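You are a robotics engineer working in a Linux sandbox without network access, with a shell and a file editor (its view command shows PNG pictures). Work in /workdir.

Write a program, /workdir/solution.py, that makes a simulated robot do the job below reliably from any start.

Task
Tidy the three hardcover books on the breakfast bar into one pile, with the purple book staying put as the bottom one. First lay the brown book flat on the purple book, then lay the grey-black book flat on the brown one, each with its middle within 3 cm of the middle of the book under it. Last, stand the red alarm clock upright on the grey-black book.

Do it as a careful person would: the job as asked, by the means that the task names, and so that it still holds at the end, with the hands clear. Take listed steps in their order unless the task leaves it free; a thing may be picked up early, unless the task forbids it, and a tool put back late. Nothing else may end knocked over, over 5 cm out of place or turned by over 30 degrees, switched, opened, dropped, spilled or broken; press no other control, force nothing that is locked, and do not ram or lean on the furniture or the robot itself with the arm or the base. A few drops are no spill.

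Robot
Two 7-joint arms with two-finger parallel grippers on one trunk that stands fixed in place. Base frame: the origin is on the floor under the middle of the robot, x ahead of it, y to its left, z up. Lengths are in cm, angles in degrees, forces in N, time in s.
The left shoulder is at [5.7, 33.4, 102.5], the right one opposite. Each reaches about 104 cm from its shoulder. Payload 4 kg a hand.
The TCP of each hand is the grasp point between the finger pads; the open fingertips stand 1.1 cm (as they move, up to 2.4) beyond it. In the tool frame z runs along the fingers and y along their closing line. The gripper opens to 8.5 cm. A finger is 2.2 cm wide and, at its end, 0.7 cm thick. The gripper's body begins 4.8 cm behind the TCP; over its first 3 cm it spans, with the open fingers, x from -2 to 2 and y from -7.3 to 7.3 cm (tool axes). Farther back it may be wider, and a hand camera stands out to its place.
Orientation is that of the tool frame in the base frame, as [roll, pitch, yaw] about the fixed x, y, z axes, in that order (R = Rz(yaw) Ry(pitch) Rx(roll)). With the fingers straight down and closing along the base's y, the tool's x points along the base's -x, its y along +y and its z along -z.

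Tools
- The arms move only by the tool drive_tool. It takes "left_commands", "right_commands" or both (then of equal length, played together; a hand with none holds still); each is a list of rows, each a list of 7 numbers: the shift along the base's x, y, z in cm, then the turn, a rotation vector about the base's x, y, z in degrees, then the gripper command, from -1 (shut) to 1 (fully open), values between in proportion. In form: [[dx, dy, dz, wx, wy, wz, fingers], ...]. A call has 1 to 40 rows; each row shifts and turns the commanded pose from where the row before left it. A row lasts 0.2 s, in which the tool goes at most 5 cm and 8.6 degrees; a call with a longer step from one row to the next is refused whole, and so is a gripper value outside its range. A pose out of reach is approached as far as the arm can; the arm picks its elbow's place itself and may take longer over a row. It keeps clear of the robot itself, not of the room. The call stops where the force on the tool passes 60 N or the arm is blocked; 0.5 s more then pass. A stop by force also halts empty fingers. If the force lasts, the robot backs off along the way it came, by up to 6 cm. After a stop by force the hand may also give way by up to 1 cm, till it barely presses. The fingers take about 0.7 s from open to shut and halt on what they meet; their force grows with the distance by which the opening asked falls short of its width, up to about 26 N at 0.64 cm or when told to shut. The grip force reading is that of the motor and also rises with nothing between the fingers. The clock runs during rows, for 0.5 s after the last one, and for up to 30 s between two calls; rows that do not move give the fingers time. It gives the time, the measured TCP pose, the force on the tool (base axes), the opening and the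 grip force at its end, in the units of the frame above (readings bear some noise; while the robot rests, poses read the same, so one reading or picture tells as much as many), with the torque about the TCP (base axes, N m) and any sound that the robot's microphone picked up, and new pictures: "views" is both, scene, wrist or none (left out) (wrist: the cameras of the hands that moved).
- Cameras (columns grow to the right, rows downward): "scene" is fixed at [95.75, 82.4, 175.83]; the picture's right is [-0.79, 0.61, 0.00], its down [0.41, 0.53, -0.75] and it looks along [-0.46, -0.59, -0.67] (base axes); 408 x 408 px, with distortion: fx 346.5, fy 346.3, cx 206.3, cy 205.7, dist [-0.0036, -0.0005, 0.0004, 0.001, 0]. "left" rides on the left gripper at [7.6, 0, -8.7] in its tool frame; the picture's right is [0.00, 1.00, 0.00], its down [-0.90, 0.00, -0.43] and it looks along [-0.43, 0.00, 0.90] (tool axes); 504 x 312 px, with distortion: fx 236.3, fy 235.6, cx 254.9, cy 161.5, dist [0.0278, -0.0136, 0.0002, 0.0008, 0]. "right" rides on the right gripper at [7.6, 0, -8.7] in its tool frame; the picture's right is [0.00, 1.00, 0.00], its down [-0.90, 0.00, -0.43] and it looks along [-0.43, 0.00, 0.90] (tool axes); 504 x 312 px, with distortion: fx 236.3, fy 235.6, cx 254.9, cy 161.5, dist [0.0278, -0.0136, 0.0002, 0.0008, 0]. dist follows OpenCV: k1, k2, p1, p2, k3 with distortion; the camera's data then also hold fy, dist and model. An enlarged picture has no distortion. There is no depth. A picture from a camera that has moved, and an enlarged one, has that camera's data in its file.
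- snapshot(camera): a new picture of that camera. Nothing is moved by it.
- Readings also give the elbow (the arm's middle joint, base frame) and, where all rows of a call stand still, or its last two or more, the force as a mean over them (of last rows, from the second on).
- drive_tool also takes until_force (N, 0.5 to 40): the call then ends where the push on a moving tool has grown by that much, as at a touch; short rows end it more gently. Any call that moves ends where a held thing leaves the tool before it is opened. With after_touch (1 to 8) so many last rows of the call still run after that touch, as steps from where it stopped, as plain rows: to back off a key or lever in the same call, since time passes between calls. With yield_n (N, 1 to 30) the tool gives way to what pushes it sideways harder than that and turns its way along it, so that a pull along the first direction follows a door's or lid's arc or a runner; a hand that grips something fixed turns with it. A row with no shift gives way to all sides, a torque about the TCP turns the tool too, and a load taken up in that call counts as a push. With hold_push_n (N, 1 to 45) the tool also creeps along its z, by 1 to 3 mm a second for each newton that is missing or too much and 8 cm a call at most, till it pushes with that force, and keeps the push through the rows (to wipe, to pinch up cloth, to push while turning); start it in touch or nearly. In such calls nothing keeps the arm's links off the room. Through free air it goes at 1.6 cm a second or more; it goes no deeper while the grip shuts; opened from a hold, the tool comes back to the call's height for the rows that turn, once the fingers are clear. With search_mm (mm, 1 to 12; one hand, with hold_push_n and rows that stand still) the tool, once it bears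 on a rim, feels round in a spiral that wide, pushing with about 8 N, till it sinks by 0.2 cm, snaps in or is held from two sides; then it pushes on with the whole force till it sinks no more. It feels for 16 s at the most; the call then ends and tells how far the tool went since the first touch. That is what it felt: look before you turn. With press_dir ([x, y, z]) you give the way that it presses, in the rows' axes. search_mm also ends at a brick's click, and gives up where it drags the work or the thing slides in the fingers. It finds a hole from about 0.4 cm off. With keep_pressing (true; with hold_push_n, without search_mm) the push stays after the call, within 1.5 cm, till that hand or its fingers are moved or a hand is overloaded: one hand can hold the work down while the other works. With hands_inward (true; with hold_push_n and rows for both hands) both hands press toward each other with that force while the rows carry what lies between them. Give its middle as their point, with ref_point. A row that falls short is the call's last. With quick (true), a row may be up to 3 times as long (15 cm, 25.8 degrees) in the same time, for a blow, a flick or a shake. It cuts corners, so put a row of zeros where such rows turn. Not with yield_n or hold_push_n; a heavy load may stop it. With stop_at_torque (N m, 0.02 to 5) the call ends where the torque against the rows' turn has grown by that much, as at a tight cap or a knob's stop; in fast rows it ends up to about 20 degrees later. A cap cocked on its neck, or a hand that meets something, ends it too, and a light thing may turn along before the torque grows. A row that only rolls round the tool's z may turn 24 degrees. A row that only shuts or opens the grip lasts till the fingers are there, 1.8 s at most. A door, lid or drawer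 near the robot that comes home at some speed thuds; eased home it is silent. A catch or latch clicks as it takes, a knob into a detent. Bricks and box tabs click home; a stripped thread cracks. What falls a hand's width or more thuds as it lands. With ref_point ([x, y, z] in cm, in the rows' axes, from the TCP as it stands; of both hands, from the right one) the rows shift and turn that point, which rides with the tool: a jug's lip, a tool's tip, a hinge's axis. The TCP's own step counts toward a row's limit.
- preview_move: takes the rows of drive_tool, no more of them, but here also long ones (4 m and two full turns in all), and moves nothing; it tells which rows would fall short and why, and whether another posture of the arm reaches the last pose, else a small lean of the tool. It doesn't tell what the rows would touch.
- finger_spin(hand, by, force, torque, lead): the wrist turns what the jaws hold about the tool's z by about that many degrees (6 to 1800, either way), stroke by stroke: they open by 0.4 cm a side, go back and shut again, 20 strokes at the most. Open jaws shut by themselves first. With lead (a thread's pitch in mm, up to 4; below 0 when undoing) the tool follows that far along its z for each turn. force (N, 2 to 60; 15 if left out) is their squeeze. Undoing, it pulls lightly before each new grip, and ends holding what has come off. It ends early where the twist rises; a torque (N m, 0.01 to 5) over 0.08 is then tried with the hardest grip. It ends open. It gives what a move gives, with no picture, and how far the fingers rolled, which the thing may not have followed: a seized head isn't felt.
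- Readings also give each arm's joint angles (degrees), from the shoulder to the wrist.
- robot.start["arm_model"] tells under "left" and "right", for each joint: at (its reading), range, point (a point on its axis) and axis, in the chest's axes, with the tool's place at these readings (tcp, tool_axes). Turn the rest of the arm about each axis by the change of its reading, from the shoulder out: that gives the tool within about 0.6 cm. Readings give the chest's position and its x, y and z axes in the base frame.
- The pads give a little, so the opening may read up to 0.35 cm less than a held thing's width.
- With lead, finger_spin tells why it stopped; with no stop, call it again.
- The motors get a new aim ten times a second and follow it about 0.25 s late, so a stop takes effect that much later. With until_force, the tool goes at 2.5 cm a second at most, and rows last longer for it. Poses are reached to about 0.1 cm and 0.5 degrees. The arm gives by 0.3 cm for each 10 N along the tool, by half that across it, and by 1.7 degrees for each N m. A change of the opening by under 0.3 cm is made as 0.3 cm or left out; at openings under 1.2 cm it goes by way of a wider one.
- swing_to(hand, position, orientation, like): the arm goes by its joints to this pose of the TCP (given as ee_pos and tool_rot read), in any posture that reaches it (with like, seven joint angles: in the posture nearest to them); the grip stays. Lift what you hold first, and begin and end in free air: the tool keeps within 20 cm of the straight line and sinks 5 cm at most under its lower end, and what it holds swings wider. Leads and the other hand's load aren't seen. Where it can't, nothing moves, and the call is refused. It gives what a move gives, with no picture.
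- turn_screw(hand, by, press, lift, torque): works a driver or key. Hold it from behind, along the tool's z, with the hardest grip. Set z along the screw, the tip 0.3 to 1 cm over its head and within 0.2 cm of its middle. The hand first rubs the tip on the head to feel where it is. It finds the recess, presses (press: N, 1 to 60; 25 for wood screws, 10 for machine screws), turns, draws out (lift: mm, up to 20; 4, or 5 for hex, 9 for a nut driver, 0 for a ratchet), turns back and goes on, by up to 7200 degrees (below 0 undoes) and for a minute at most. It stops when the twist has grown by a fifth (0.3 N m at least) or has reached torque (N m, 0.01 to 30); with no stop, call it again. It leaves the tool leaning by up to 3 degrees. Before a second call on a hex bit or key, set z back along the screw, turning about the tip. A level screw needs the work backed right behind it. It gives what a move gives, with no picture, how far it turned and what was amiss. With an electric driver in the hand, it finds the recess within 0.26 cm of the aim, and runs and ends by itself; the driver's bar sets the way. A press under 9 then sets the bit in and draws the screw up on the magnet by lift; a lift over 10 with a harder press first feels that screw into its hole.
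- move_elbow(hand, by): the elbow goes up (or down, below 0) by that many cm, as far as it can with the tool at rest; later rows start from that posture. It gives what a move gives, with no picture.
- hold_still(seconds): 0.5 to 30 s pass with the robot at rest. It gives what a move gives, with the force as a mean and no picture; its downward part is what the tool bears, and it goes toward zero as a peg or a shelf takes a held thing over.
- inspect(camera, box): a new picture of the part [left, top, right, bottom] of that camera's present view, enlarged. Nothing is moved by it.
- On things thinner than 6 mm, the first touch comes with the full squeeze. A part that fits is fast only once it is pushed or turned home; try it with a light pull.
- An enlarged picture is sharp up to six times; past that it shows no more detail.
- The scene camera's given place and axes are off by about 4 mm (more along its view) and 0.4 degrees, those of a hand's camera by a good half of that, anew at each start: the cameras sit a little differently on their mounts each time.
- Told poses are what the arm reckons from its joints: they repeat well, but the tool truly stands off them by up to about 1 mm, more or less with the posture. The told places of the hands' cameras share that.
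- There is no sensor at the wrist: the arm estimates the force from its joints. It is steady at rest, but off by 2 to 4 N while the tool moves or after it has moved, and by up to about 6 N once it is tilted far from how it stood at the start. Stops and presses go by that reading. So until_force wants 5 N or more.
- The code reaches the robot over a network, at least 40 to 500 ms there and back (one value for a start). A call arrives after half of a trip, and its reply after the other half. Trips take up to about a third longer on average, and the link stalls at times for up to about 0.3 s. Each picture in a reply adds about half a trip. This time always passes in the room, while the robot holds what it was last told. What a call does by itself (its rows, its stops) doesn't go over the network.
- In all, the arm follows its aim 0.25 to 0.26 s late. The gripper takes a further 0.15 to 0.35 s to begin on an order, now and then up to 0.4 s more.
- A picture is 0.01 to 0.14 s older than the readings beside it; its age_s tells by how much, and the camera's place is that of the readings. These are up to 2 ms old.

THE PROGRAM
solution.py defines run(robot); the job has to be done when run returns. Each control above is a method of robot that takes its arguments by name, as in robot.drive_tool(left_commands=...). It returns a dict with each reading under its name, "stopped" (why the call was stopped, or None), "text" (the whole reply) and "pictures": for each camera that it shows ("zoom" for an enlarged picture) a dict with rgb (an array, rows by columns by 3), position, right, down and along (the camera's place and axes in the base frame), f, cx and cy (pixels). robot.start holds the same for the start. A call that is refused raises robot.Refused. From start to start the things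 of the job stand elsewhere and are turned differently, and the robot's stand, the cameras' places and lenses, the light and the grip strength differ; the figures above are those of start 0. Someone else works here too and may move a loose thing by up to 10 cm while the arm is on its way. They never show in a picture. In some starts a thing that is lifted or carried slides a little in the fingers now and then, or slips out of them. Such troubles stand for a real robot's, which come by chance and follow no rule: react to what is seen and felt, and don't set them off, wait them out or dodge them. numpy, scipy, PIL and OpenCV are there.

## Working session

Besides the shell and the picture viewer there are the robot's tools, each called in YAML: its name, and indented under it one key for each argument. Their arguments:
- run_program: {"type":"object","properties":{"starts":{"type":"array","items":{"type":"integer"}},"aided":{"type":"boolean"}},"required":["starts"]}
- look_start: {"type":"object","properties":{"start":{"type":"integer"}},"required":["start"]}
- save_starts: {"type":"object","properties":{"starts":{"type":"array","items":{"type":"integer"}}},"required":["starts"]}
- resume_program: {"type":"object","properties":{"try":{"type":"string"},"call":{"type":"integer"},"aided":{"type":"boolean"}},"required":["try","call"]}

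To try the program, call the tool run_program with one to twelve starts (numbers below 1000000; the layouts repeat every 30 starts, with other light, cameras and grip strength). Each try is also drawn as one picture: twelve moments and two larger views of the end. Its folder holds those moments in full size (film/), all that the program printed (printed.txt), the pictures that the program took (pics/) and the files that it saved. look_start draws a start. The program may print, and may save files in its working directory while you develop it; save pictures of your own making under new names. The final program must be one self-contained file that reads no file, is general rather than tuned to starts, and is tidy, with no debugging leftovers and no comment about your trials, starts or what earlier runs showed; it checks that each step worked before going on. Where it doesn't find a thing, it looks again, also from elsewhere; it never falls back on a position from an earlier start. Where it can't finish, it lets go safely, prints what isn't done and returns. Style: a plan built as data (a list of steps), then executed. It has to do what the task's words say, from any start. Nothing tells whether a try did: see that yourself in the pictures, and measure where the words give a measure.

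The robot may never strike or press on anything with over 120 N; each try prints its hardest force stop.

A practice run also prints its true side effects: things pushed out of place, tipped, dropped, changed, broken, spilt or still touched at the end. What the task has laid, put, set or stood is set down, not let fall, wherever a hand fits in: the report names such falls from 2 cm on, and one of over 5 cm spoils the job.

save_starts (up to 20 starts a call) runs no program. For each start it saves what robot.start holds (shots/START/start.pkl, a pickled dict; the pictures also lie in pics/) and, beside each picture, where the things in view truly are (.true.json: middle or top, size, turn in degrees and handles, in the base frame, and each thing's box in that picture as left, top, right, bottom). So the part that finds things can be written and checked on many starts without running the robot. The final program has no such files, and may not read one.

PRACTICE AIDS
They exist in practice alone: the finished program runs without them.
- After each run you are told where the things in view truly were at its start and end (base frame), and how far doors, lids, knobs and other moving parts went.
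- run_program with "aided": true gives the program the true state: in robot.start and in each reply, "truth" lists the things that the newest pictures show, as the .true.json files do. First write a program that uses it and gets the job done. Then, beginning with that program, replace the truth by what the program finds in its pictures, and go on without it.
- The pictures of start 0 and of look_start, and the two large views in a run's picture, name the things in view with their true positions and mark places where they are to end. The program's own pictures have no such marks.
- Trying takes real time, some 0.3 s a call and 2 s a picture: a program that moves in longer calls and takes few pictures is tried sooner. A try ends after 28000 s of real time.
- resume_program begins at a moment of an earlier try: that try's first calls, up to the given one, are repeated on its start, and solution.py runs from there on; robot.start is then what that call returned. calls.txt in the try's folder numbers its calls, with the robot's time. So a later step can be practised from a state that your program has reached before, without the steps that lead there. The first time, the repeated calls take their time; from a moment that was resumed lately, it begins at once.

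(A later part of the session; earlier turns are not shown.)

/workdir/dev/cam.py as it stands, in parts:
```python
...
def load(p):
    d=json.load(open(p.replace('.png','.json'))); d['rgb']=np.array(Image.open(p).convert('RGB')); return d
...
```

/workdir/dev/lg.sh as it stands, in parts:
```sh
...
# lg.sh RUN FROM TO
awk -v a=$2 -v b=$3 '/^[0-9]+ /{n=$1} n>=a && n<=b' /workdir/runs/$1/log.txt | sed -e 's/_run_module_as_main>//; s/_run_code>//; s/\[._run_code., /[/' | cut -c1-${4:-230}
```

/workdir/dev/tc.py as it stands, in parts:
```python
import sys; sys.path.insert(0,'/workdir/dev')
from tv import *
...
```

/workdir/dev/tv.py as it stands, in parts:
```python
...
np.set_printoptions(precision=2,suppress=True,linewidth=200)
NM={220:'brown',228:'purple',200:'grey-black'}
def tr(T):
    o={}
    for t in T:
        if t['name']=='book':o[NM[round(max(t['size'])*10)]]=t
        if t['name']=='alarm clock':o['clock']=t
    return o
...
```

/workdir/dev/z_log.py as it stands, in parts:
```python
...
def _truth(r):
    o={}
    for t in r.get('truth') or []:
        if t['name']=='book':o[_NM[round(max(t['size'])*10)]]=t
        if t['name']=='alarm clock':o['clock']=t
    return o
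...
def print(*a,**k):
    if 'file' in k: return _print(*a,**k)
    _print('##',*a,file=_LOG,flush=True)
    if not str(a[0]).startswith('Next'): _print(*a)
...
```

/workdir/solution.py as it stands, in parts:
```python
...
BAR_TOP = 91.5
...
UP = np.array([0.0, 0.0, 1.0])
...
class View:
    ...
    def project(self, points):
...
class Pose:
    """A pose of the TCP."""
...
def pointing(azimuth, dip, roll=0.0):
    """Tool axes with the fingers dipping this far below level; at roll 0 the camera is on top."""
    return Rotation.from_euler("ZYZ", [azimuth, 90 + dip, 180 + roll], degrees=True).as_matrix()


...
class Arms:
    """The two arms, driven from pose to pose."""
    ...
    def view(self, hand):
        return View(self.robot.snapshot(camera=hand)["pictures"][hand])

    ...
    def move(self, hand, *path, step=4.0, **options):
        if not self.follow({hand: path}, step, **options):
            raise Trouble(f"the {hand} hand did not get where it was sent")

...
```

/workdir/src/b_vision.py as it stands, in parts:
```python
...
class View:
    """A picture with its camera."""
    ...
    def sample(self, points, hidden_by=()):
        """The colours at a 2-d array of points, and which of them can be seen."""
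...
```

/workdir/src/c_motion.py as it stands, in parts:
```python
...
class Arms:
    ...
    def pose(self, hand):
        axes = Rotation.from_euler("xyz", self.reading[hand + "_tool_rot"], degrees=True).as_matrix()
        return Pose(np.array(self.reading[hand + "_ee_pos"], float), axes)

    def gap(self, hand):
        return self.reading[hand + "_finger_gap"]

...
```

resume_program:
  try: "013_start5"
  call: 78
  aided: true

```text
start 5: the program ran to its end; ended at 162 s after 32 calls; force stops 0; side effects: alarm clock tipped; alarm clock is still touched; picture: runs/016_start5/film.png
truly, at the start (base frame, cm): book middle [61.8, 34.5, 93.2], turned -46.0 degrees; book middle [61.5, 7.6, 93.0], turned 0.0 degrees; book middle [61.0, -22.0, 93.1], turned 0.0 degrees; alarm clock middle [75.9, -10.4, 99.1], turned 165.0 degrees
truly, at the end (base frame, cm): book middle [61.4, 7.7, 96.1], turned -10.0 degrees; book middle [61.5, 7.6, 93.0], turned -5.0 degrees; book middle [60.4, 11.5, 99.4], turned -5.0 degrees; alarm clock middle [60.8, 1.2, 105.5], turned 170.0 degrees; measuring jug middle [94.0, 2.7, 98.5], turned -90.0 degrees; broccoli stalk middle [89.0, 22.0, 93.9], turned -90.0 degrees; sponge middle [88.0, -12.0, 93.1]; apple core middle [89.0, 27.4, 94.4], turned -90.0 degrees; scrap dish middle [89.0, 30.0, 93.0], turned -90.0 degrees; carrot top middle [89.0, 32.6, 93.6], turned -90.0 degrees; lemon end middle [89.0, 37.8, 93.1], turned -90.0 degrees
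truly, parts that move: kitchen scale tare button slides from 0 (shut) to 2 (open) mm: -0 at the start, -0 to -0 on the way, -0 at the end
```

resume_program:
  try: "013_start2"
  call: 81
  aided: true

```text
start 2: the program ran to its end; ended at 155 s after 32 calls; force stops 0; side effects: alarm clock is still touched; picture: runs/017_start2/film.png
truly, at the start (base frame, cm): book middle [66.8, 29.5, 93.2], turned -46.0 degrees; book middle [66.5, 2.6, 93.0], turned 0.0 degrees; book middle [66.0, -27.0, 93.1], turned 0.0 degrees; alarm clock middle [84.2, -4.7, 99.1], turned 5.0 degrees
truly, at the end (base frame, cm): book middle [66.7, 2.6, 96.1], turned -4.0 degrees; book middle [66.5, 2.6, 93.0], turned -1.0 degrees; book middle [66.8, 2.6, 99.4], turned -6.0 degrees; alarm clock middle [66.5, 2.4, 108.7], turned 5.0 degrees; measuring jug middle [99.0, -2.3, 98.5], turned -90.0 degrees; broccoli stalk middle [94.0, 17.0, 93.9], turned -90.0 degrees; sponge middle [93.0, -17.0, 93.1]; apple core middle [94.0, 22.4, 94.4], turned -90.0 degrees; scrap dish middle [94.0, 25.0, 93.0], turned -90.0 degrees; carrot top middle [94.0, 27.6, 93.6], turned -90.0 degrees
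truly, parts that move: kitchen scale tare button slides from 0 (shut) to 2 (open) mm: -0 at the start, -0 to -0 on the way, -0 at the end; kitchen faucet tap lever turns from 0 (shut) to 40 (open) degrees: -0 at the start, -0 to -0 on the way, -0 at the end
```

```bash
cd /workdir; cat runs/016*/log.txt runs/017*/log.txt | sed -e 's/_run_module_as_main//; s/q=.*\]//' | cut -c1-220 | grep -v snap
```

```text
2 t=137.6 >_run_code>move right n=14 p=[74.73, -10.05, 99.67] r=[179.8, -34.8, -14.7] F=[1.0, -2.0, 0.9] gap=8.52  
3 t=140.0 >_run_code>open_to right n=4 p=[74.74, -10.07, 99.9] r=[179.5, -35.1, -14.7] F=[0.6, -2.0, 3.8] gap=5.24  
   REL (array([ 1.26, -0.23, -0.7 ]), 1, 166.0) 5.24 42.9
5 t=142.1 >_run_code right n=1 p=[74.8, -10.07, 101.39] r=[179.8, -34.9, -14.8] F=[1.6, -1.2, -1.9] gap=5.24  
   REL (array([ 1.3 , -0.23, -0.79]), 0, 166.0) 5.24 42.3
7 t=143.5 >_run_code right n=1 p=[74.73, -10.11, 102.87] r=[179.7, -34.9, -14.8] F=[1.7, -2.3, -1.5] gap=5.24  
   REL (array([ 1.27, -0.19, -0.67]), 0, 166.0) 5.24 42.1
9 t=145.0 >_run_code right n=1 p=[74.79, -10.1, 104.5] r=[179.7, -34.9, -14.8] F=[2.3, -2.0, -1.9] gap=5.24  
   REL (array([ 1.31, -0.2 , -0.7 ]), 0, 166.0) 5.24 42.0
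11 t=146.4 >_run_code right n=1 p=[74.78, -9.99, 106.32] r=[-180.0, -35.0, -14.8] F=[2.8, 0.0, 1.2] gap=5.36  
   REL (array([-0.18,  1.39, -7.22]), 3, 161.0) 5.36 1.1
13 t=147.6 >_run_code right n=1 p=[74.75, -10.01, 106.62] r=[-179.8, -35.0, -15.0] F=[2.1, -0.9, 2.8] gap=0.36  STOP stopped in row 1 (right hand): the held thing left the tool; the commanded pose is now the measured one
      >> stopped in row 1 (right hand): the held thing left the tool; the commanded pose is now the measured one
   REL (array([-0.35, -0.09, -7.42]), 1, 165.0) 0.36 30.6
15 t=148.8 >_run_code right n=1 p=[74.79, -10.05, 108.07] r=[180.0, -34.8, -14.9] F=[1.8, -2.6, -2.2] gap=0.36  
   REL (array([-0.39,  0.05, -7.37]), 1, 165.0) 0.36 40.3
17 t=150.2 >_run_code right n=1 p=[74.7, -10.04, 109.71] r=[-179.9, -34.9, -14.9] F=[0.6, -2.0, -2.3] gap=0.36  
   REL (array([-0.3 , -0.06, -7.31]), 1, 165.0) 0.36 40.4
19 t=151.9 >_run_code right n=2 p=[72.72, -7.49, 109.77] r=[-179.9, -34.9, -14.9] F=[2.1, -1.6, -1.5] gap=0.36  
   REL (array([-0.32, -0.01, -7.37]), 1, 165.0) 0.36 39.4
21 t=153.4 >_run_code right n=2 p=[70.97, -5.53, 110.25] r=[179.5, -36.1, -14.8] F=[5.7, -6.6, 3.3] gap=0.36  
   REL (array([ 0.43, -0.47, -7.55]), 6, 166.0) 0.36 40.8
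23 t=154.9 >_run_code right n=2 p=[68.79, -2.86, 110.75] r=[179.6, -36.3, -14.8] F=[3.5, -7.0, 8.8] gap=0.53  
   REL (array([ 1.61, -2.04, -7.35]), 22, 171.0) 0.53 42.1
25 t=156.5 >_run_code right n=2 p=[66.6, -0.03, 109.92] r=[179.8, -35.1, -14.8] F=[2.5, -5.3, 0.5] gap=0.41  
   REL (array([ 1.3 , -4.07, -6.62]), 35, 168.0) 0.41 40.1
27 t=158.1 >_run_code right n=2 p=[64.52, 2.59, 109.94] r=[179.9, -35.2, -14.7] F=[3.0, -3.2, 1.4] gap=0.41  
   REL (array([ 1.08, -4.79, -6.14]), 41, 168.0) 0.41 40.3
29 t=159.6 >_run_code right n=2 p=[62.51, 4.93, 109.72] r=[179.5, -34.9, -14.6] F=[3.5, -5.8, 0.2] gap=0.41  
   REL (array([ 0.79, -5.63, -5.32]), 49, 169.0) 0.41 40.7
31 t=161.1 >_run_code right n=2 p=[60.46, 7.58, 109.86] r=[179.8, -35.0, -14.6] F=[2.5, -3.8, 1.7] gap=0.44  
   REL (array([ 0.34, -6.38, -4.36]), 59, 170.0) 0.44 40.6
2 t=133.6 >_run_code>move right n=17 p=[82.99, -4.72, 99.67] r=[179.5, -35.1, 5.2] F=[-0.3, -0.8, -0.5] gap=8.52  
3 t=135.8 >_run_code>open_to right n=4 p=[82.94, -4.75, 99.89] r=[-179.9, -35.1, 4.8] F=[-1.1, -0.1, 1.6] gap=5.24  
   REL (array([ 1.36, -0.05, -0.69]), 0, 3.0) 5.24 42.1
5 t=138.1 >_run_code right n=1 p=[82.95, -4.74, 101.35] r=[179.6, -35.1, 5.0] F=[0.2, -2.6, 0.3] gap=5.12  
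   REL (array([ 0.95, -0.06, -2.15]), 0, 5.0) 5.12 42.0
7 t=139.9 >_run_code right n=1 p=[82.96, -4.77, 103.01] r=[179.8, -35.0, 4.9] F=[-0.8, -1.0, -4.2] gap=5.12  
   REL (array([ 0.94, -0.13, -2.11]), 0, 5.0) 5.12 41.9
9 t=141.0 >_run_code right n=1 p=[82.98, -4.78, 104.41] r=[179.7, -34.8, 4.9] F=[0.8, -1.8, -4.6] gap=5.12  
   REL (array([ 1.02, -0.12, -2.01]), 0, 5.0) 5.12 42.4
11 t=142.0 >_run_code right n=1 p=[83.01, -4.8, 106.02] r=[179.7, -34.8, 4.9] F=[-1.3, -1.5, -5.6] gap=5.12  
   REL (array([ 0.99, -0.1 , -2.12]), 0, 5.0) 5.12 42.3
13 t=143.1 >_run_code right n=1 p=[82.94, -4.78, 107.64] r=[179.7, -34.8, 4.9] F=[-1.4, -1.0, -4.2] gap=5.12  
   REL (array([ 0.96, -0.12, -2.14]), 0, 5.0) 5.12 41.7
15 t=144.2 >_run_code right n=1 p=[82.99, -4.76, 109.23] r=[179.7, -34.9, 4.9] F=[-0.5, -0.9, -3.2] gap=5.12  
   REL (array([ 0.91, -0.04, -1.93]), 0, 5.0) 5.12 42.1
17 t=145.3 >_run_code right n=1 p=[83.02, -4.73, 110.77] r=[179.7, -34.8, 4.9] F=[1.0, -0.8, -3.3] gap=5.12  
   REL (array([ 0.88, -0.07, -2.07]), 0, 5.0) 5.12 42.3
19 t=147.3 >_run_code right n=2 p=[80.55, -3.68, 110.89] r=[179.7, -35.0, 4.9] F=[0.0, -1.1, -3.6] gap=5.12  
   REL (array([ 0.95, -0.12, -2.19]), 0, 5.0) 5.12 41.9
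21 t=148.6 >_run_code right n=2 p=[78.04, -2.63, 110.79] r=[179.7, -35.0, 4.9] F=[-0.3, -1.3, -4.1] gap=5.12  
   REL (array([ 0.96, -0.17, -2.09]), 0, 5.0) 5.12 42.0
23 t=150.0 >_run_code right n=2 p=[75.56, -1.59, 110.9] r=[179.8, -35.0, 4.9] F=[-0.5, -0.2, -4.3] gap=5.12  
   REL (array([ 0.94, -0.11, -2.2 ]), 0, 5.0) 5.12 42.3
25 t=151.3 >_run_code right n=2 p=[73.08, -0.62, 110.89] r=[179.7, -35.1, 4.9] F=[-0.1, -0.2, -4.3] gap=5.12  
   REL (array([ 0.92, -0.08, -2.09]), 0, 5.0) 5.12 42.0
27 t=152.6 >_run_code right n=2 p=[70.62, 0.45, 110.92] r=[179.8, -35.0, 4.9] F=[0.2, 0.4, -4.2] gap=5.12  
   REL (array([ 0.88, -0.05, -2.22]), 0, 5.0) 5.12 42.5
29 t=153.9 >_run_code right n=2 p=[68.14, 1.51, 110.9] r=[179.7, -35.0, 4.9] F=[0.1, -1.1, -4.1] gap=5.12  
   REL (array([ 0.86, -0.01, -2.1 ]), 0, 5.0) 5.12 41.6
31 t=155.2 >_run_code right n=2 p=[65.59, 2.5, 110.88] r=[179.7, -35.1, 4.9] F=[-0.2, -1.1, -3.1] gap=5.12  
   REL (array([ 0.91, -0.1 , -2.18]), 0, 5.0) 5.12 42.4
```

```bash
cd /workdir; cat > dev/inhand.py <<'E'
import sys,glob; sys.path.insert(0,'/workdir/dev')
from tv import *
for d in sorted(glob.glob(f'/workdir/runs/{sys.argv[1]}_*'),key=lambda s:int(s.split('start')[1])):
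    out=''
    last=None
    for n,cam,pic,T,r in pickle.load(open(d+'/pics.pkl','rb')):
        T=tr(T or [])
        for h in('left','right'):
            g=r[h+'_finger_gap']
            if 2.8<g<3.9:
                nm='brown' if T.get('brown') and np.linalg.norm(np.subtract(T['brown']['centre'],r[h+'_ee_pos']))<8 and T['brown']['centre'][2]>r[h+'_ee_pos'][2]-2 else 'grey-black'
                if nm not in T: continue
                R=Rotation.from_euler('xyz',r[h+'_tool_rot'],degrees=True).as_matrix()
                out+=f" {n}{nm[0]}{np.round((np.subtract(T[nm]['centre'],r[h+'_ee_pos']))@R,1)}h{np.ptp(T[nm]['foot_top_z']):.1f} g{g} f{r[h+'_finger_force']:.0f}"
    print(d.split('_')[-1],out)
E
python3 dev/inhand.py 013; grep -h "heard" runs/013*/log.txt | sort | uniq -c; grep -c heard runs/013*/log.txt
```

```text
start0  27b[-2.  0.  6.]h3.5 g3.35 f26 29b[-2.1 -0.   5.9]h3.5 g3.35 f26 81g[-0.3  0.3  6.9]h3.5 g3.16 f23 83g[-0.6  0.4  6.9]h3.6 g3.16 f24 85g[-0.5  0.4  6.9]h3.6 g3.16 f23
start2  27b[-0.9 -0.   6.1]h3.6 g3.35 f42 29b[-0.7 -0.1  6.6]h3.6 g3.35 f43 61g[ 0.3 -0.2  5.4]h3.3 g3.16 f43 63g[ 0.3 -0.   5.4]h3.4 g3.16 f43
start3  44b[-1.   0.   6.2]h3.5 g3.36 f22 46b[-0.9 -0.   6.1]h3.6 g3.36 f21 78g[ 0.5 -0.   5.7]h3.3 g3.17 f22 80g[0.5 0.  5.7]h3.3 g3.17 f22
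start4  24b[ 0.6 -0.   6.6]h3.5 g3.35 f39 26b[0.7 0.  7. ]h3.7 g3.35 f40 58g[0.2 0.  5.9]h3.3 g3.16 f40 60g[0.4 0.1 6.2]h3.4 g3.16 f40 62g[0.4 0.1 6.2]h3.4 g3.16 f40
start5  24b[-1.7 -0.1  6.2]h3.4 g3.37 f44 26b[-1.8 -0.1  6.5]h3.8 g3.37 f44 58g[ 1.1 -0.1  5.7]h3.2 g3.16 f44 60g[ 1.1 -0.1  5.7]h3.2 g3.16 f43
start6  24b[-2.   0.   5.8]h3.5 g3.36 f38 26b[-2.1 -0.   6.2]h3.6 g3.36 f38 58g[0.3 0.1 5.7]h3.5 g3.15 f38 60g[0.2 0.1 5.9]h3.4 g3.15 f38
start7  24b[-0.4  0.2  6.4]h3.6 g3.36 f24 26b[-0.4  0.   6.4]h3.5 g3.36 f23 58g[ 0.7 -0.   5.5]h3.2 g3.16 f24 60g[ 0.8 -0.1  5.5]h3.3 g3.16 f23
start8  24b[ 0.3 -0.   6.1]h3.5 g3.35 f31 26b[0.3 0.1 6.1]h3.5 g3.35 f31 58g[-1.2 -0.1  5. ]h3.3 g3.17 f30 60g[-1.2 -0.   4.9]h3.3 g3.17 f31
start9  24b[-1.9  0.   6. ]h3.4 g3.35 f32 26b[-2. -0.  6.]h3.5 g3.35 f32 78g[-0.1  0.   5.3]h3.3 g3.16 f32 80g[-0.1  0.1  5.3]h3.4 g3.16 f32
start10  24b[-1.  -0.   6.6]h3.5 g3.36 f43 26b[-1.   0.1  6.5]h3.5 g3.36 f44 78g[-1.9 -0.1  5.7]h3.2 g3.16 f44 80g[-1.9 -0.   5.7]h3.2 g3.16 f44
start11  24b[0.  0.1 6.2]h3.4 g3.35 f34 26b[-0.3 -0.   6.6]h3.5 g3.35 f34 58g[-0.5  0.   6.1]h3.3 g3.16 f34 60g[-0.7  0.1  7. ]h3.5 g3.16 f34
start12  24b[-0.6 -0.1  6.1]h3.5 g3.36 f24 26b[-0.5 -0.1  6.1]h3.5 g3.36 f24 58g[ 0.2 -0.   5.6]h3.3 g3.15 f24 60g[0.2 0.1 5.7]h3.2 g3.15 f24
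      1       >> heard: thud, thud
runs/013_start0/log.txt:0
runs/013_start10/log.txt:0
runs/013_start11/log.txt:0
runs/013_start12/log.txt:0
runs/013_start2/log.txt:0
runs/013_start3/log.txt:0
runs/013_start4/log.txt:1
runs/013_start5/log.txt:0
runs/013_start6/log.txt:0
runs/013_start7/log.txt:0
runs/013_start8/log.txt:0
runs/013_start9/log.txt:0
```

```bash
cd /workdir; python3 - <<'E'
import sys; sys.path.insert(0,'/workdir/dev')
from tv import *
from PIL import Image
W=Image.new('RGB',(504*3,312*3))
k=0
for run,ns in(('013_start5',(81,83,90,91,94)),('013_start3',None),('012_start1',(111,113))):
    P=pickle.load(open(f'runs/{run}/pics.pkl','rb'))
    if ns is None: ns=[p[0] for p in P][-5:-3]
    for p in P:
        if p[0] in ns: W.paste(Image.fromarray(p[2]['rgb']),(504*(k%3),312*(k//3))); k+=1
W.save('/tmp/a.png')
E
```

```text
(no output)
```

View /tmp/a.png

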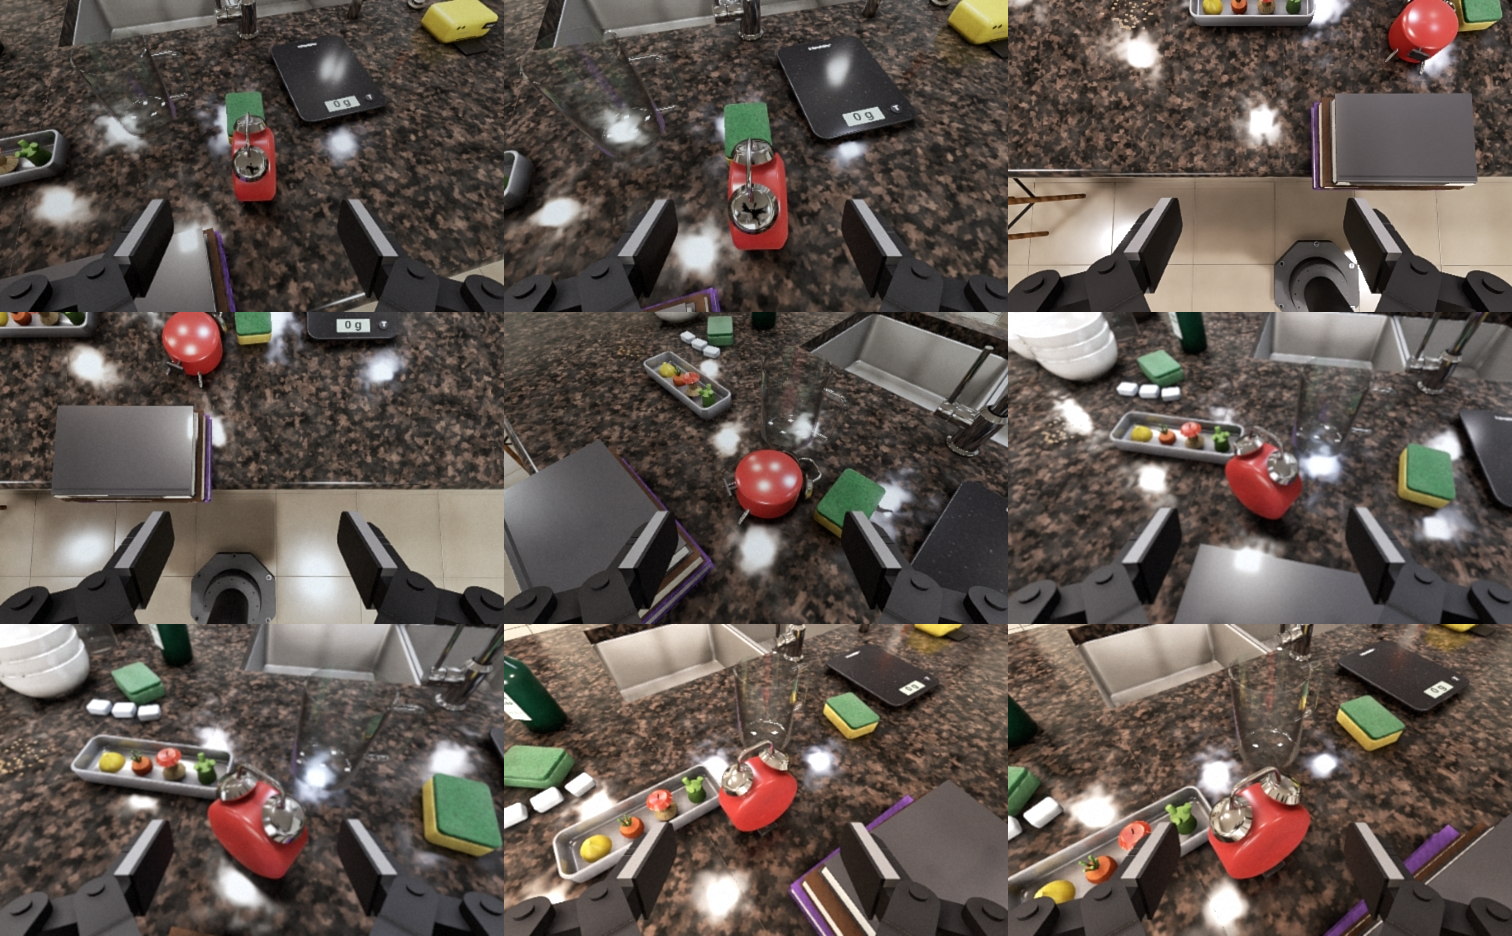

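```bash
cd /workdir; cat > dev/x3.py <<'E'
def _run(robot):
    arms=Arms(robot)
    T=_truth(robot.snapshot(camera='scene')); c=T['clock']; foot=np.array([*c['centre'][:2],BAR_TOP])
    hand='left'
    out=[]
    R=pointing(0,0,90); cam=R@[7.6,0,-8.7]
    arms.move(hand,Pose(foot+[-22,0,26]-cam*[0,1,0],pointing(0,10,90)))
    arms.move(hand,Pose(foot+[-20,0,19]-cam,R))
    for k in range(2):
        v=arms.view(hand); u=v.project(foot+12*UP); 
        r=robot.inspect(camera=hand,box=[int(u[0]-75),int(u[1]-75),int(u[0]+75),int(u[1]+75)]); out.append(r['pictures']['zoom'])
        if k==0: arms.move(hand,Pose(foot+[-7,0,16],pointing(0,15,90)))
    _pk.dump((out,c),open('zoom.pkl','wb'))
E
cat src/*.py dev/z_log.py dev/x3.py > solution.py
```

```text
(no output)
```

resume_program:
  try: "012_start1"
  call: 108
  aided: true

```text
start 1: the program ran to its end; ended at 179 s after 5 calls; force stops 0; side effects: none; picture: runs/018_start1/film.png
truly, at the start (base frame, cm): book middle [66.8, 29.5, 93.2], turned -46.0 degrees; book middle [66.5, 2.6, 93.0], turned 0.0 degrees; book middle [66.0, -27.0, 93.1], turned 0.0 degrees; alarm clock middle [85.5, 11.0, 99.1], turned 89.0 degrees
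truly, at the end (base frame, cm): book middle [65.9, 2.4, 96.1], turned 4.0 degrees; book middle [66.5, 2.6, 93.0], turned 2.0 degrees; book middle [66.0, 1.8, 99.4], turned 4.0 degrees; alarm clock middle [85.5, 11.0, 99.1], turned 89.0 degrees; apple core middle [94.0, 22.4, 94.4], turned -90.0 degrees; broccoli stalk middle [94.0, 17.0, 93.9], turned -90.0 degrees; scrap dish middle [94.0, 25.0, 93.0], turned -90.0 degrees; carrot top middle [94.0, 27.6, 93.6], turned -90.0 degrees; lemon end middle [94.0, 32.8, 93.1], turned -90.0 degrees; measuring jug middle [99.0, -2.3, 98.5], turned -90.0 degrees; dishwasher tablet middle [106.5, 32.0, 92.3], turned -70.0 degrees; dishwasher tablet middle [106.5, 37.0, 92.3], turned -80.0 degrees; dishwasher tablet middle [106.5, 42.0, 92.3], turned -90.0 degrees; sponge middle [93.0, -17.0, 93.1]
Traceback (most recent call last):
  File "solution.py", line 967, in run
    try: _run(p)
         ~~~~^^^
  File "solution.py", line 980, in _run
    r=robot.inspect(camera=hand,box=[int(u[0]-75),int(u[1]-75),int(u[0]+75),int(u[1]+75)]); out.append(r['pictures']['zoom'])
  File "solution.py", line 931, in call
    try: r=f(**a)
           ~^^^^^
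Refused: -26 is not a number from 0 to 312
```

```bash
cd /workdir; cat runs/018*/log.txt | cut -c1-250; cat > /tmp/z.py <<'E'
import sys; sys.path.insert(0,'/workdir/dev')
from tv import *
from PIL import Image
out,c=pickle.load(open(glob.glob('/workdir/runs/018*/zoom.pkl')[0],'rb'))
ims=[]
for p in out:
    v=View(p,False); S=60
    Z,Y=np.meshgrid(np.arange(108.5,97,-1/S),np.arange(6,-6,-1/S),indexing='ij')
    rgb,_=v.sample(np.stack([np.full_like(Y,c['centre'][0]),Y+c['centre'][1],Z],-1))
    im=rgb.astype(np.uint8).copy()
    for z in range(98,109): r=int((108.5-z)*S); cv2.line(im,(0,r),(im.shape[1],r),(0,255,255),1); cv2.putText(im,str(z),(2,r-2),0,0.5,(0,255,255))
    for y in range(-5,6): k=int((6-y)*S); cv2.line(im,(k,0),(k,im.shape[0]),(0,255,0) if y else (255,255,0),1)
    ims.append(im)
Image.fromarray(np.hstack(ims)).save('/tmp/a.png')
E
python3 /tmp/z.py
```

```text
1 snap scene ['_run_module_as_main', '_run_code'] TRUTH brown=[65.9, 2.4, 96.1] yaw4.0 tilt90 z[94.4, 97.8] purple=[66.5, 2.6, 93.0] yaw2.0 tilt90 z[91.5, 94.4] grey-black=[66.0, 1.8, 99.4] yaw4.0 tilt90 z[97.8, 101.0] clock=[85.5, 11.0, 99.1] yaw89.
2 t=176.7 _run_module_as_main>_run_code>move left n=13 p=[63.51, 18.61, 117.5] r=[-100.0, -0.2, -89.7] F=[-5.8, -0.9, 1.2] gap=8.51 q=[4, 12, -28, 121, 131, 45, -51] 
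3 t=178.8 _run_module_as_main>_run_code>move left n=4 p=[74.22, 18.66, 110.49] r=[-90.3, 0.0, -90.0] F=[-5.7, -0.6, 0.8] gap=8.51 q=[4, 37, -24, 114, 155, 66, -64] 
4 snap left ['_run_module_as_main', '_run_code', 'view'] 
5 inspect REFUSED -26 is not a number from 0 to 312
Traceback (most recent call last):
  File "solution.py", line 967, in run
    try: _run(p)
         ~~~~^^^
  File "solution.py", line 980, in _run
    r=robot.inspect(camera=hand,box=[int(u[0]-75),int(u[1]-75),int(u[0]+75),int(u[1]+75)]); out.append(r['pictures']['zoom'])
  File "solution.py", line 931, in call
    try: r=f(**a)
           ~^^^^^
Refused: -26 is not a number from 0 to 312
Traceback (most recent call last):
  File "/tmp/z.py", line 4, in <module>
    out,c=pickle.load(open(glob.glob('/workdir/runs/018*/zoom.pkl')[0],'rb'))
                           ~~~~~~~~~~~~~~~~~~~~~~~~~~~~~~~~~~~~~~~~^^^
IndexError: list index out of range
```

View /tmp/a.png

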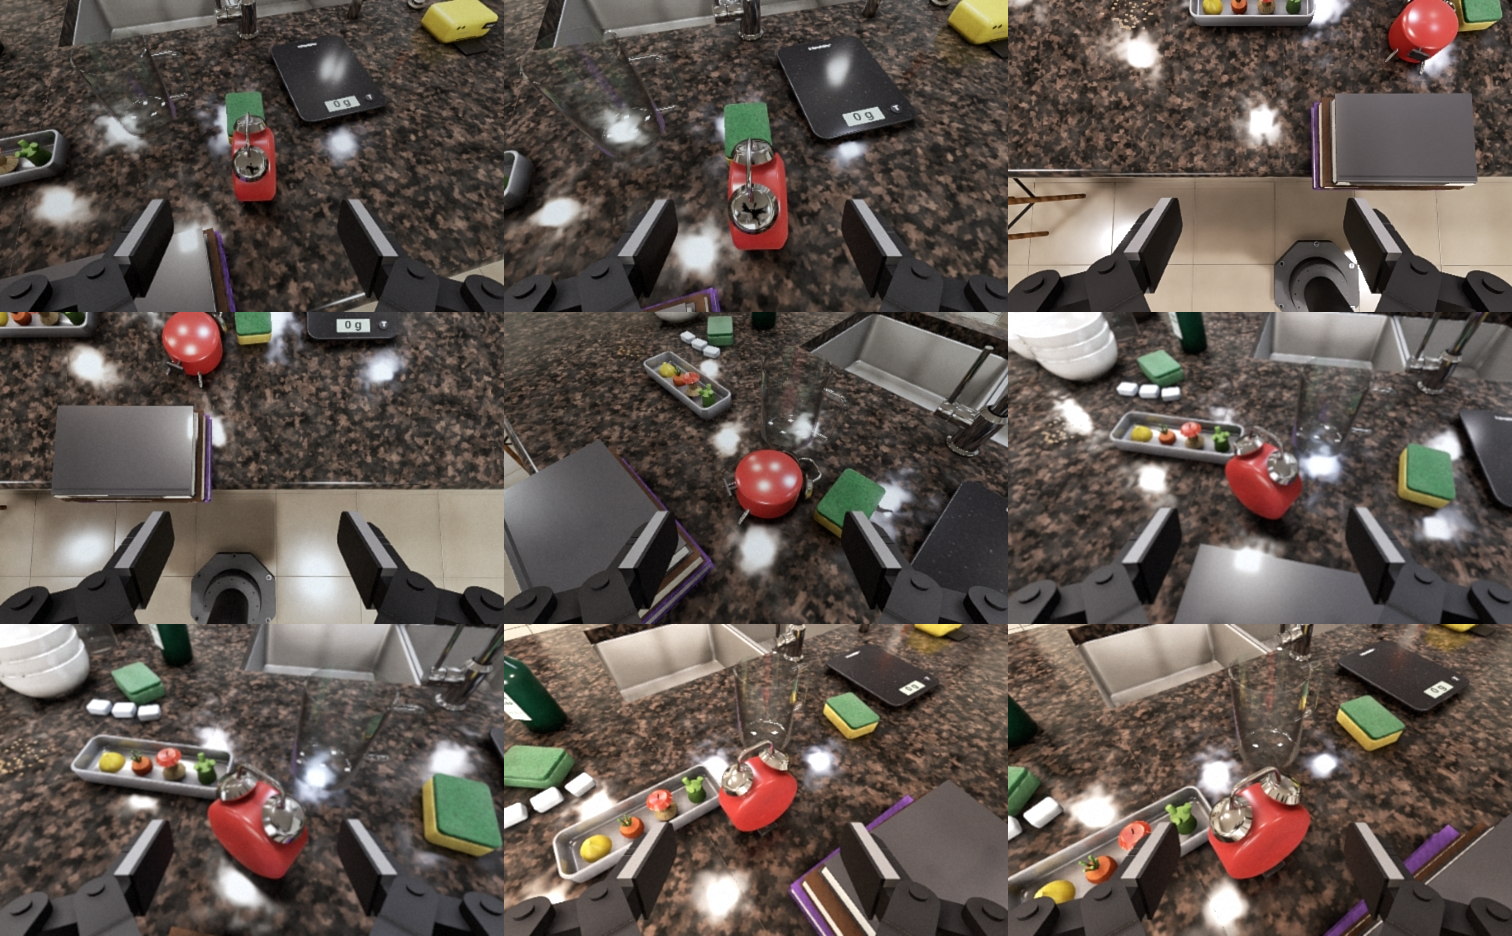

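```bash
cd /workdir; sed -i 's/u=v.project(foot+12\*UP); /u=np.clip(v.project(foot+12*UP),76,[428,236]);/' dev/x3.py; sed -i 's/foot+\[-20,0,19\]-cam,R/foot+[-22,0,18]-cam,R/' dev/x3.py; cat src/*.py dev/z_log.py dev/x3.py > solution.py
```

```text
(no output)
```

resume_program:
  try: "012_start1"
  call: 108
  aided: true

```text
start 1: the program ran to its end; ended at 180 s after 8 calls; force stops 0; side effects: none; picture: runs/019_start1/film.png
truly, at the start (base frame, cm): book middle [66.8, 29.5, 93.2], turned -46.0 degrees; book middle [66.5, 2.6, 93.0], turned 0.0 degrees; book middle [66.0, -27.0, 93.1], turned 0.0 degrees; alarm clock middle [85.5, 11.0, 99.1], turned 89.0 degrees
truly, at the end (base frame, cm): book middle [65.9, 2.4, 96.1], turned 4.0 degrees; book middle [66.5, 2.6, 93.0], turned 2.0 degrees; book middle [66.0, 1.8, 99.4], turned 4.0 degrees; alarm clock middle [85.5, 11.0, 99.1], turned 89.0 degrees; broccoli stalk middle [94.0, 17.0, 93.9], turned -90.0 degrees; apple core middle [94.0, 22.4, 94.4], turned -90.0 degrees; measuring jug middle [99.0, -2.3, 98.5], turned -90.0 degrees; scrap dish middle [94.0, 25.0, 93.0], turned -90.0 degrees; carrot top middle [94.0, 27.6, 93.6], turned -90.0 degrees; lemon end middle [94.0, 32.8, 93.1], turned -90.0 degrees; sponge middle [93.0, -17.0, 93.1]; dishwasher tablet middle [106.5, 32.0, 92.3], turned -70.0 degrees; dishwasher tablet middle [106.5, 37.0, 92.3], turned -80.0 degrees; dishwasher tablet middle [106.5, 42.0, 92.3], turned -90.0 degrees
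```

```bash
cd /workdir; sed -i 's/018\*/019*/' /tmp/z.py; python3 /tmp/z.py
```

```text
(no output)
```

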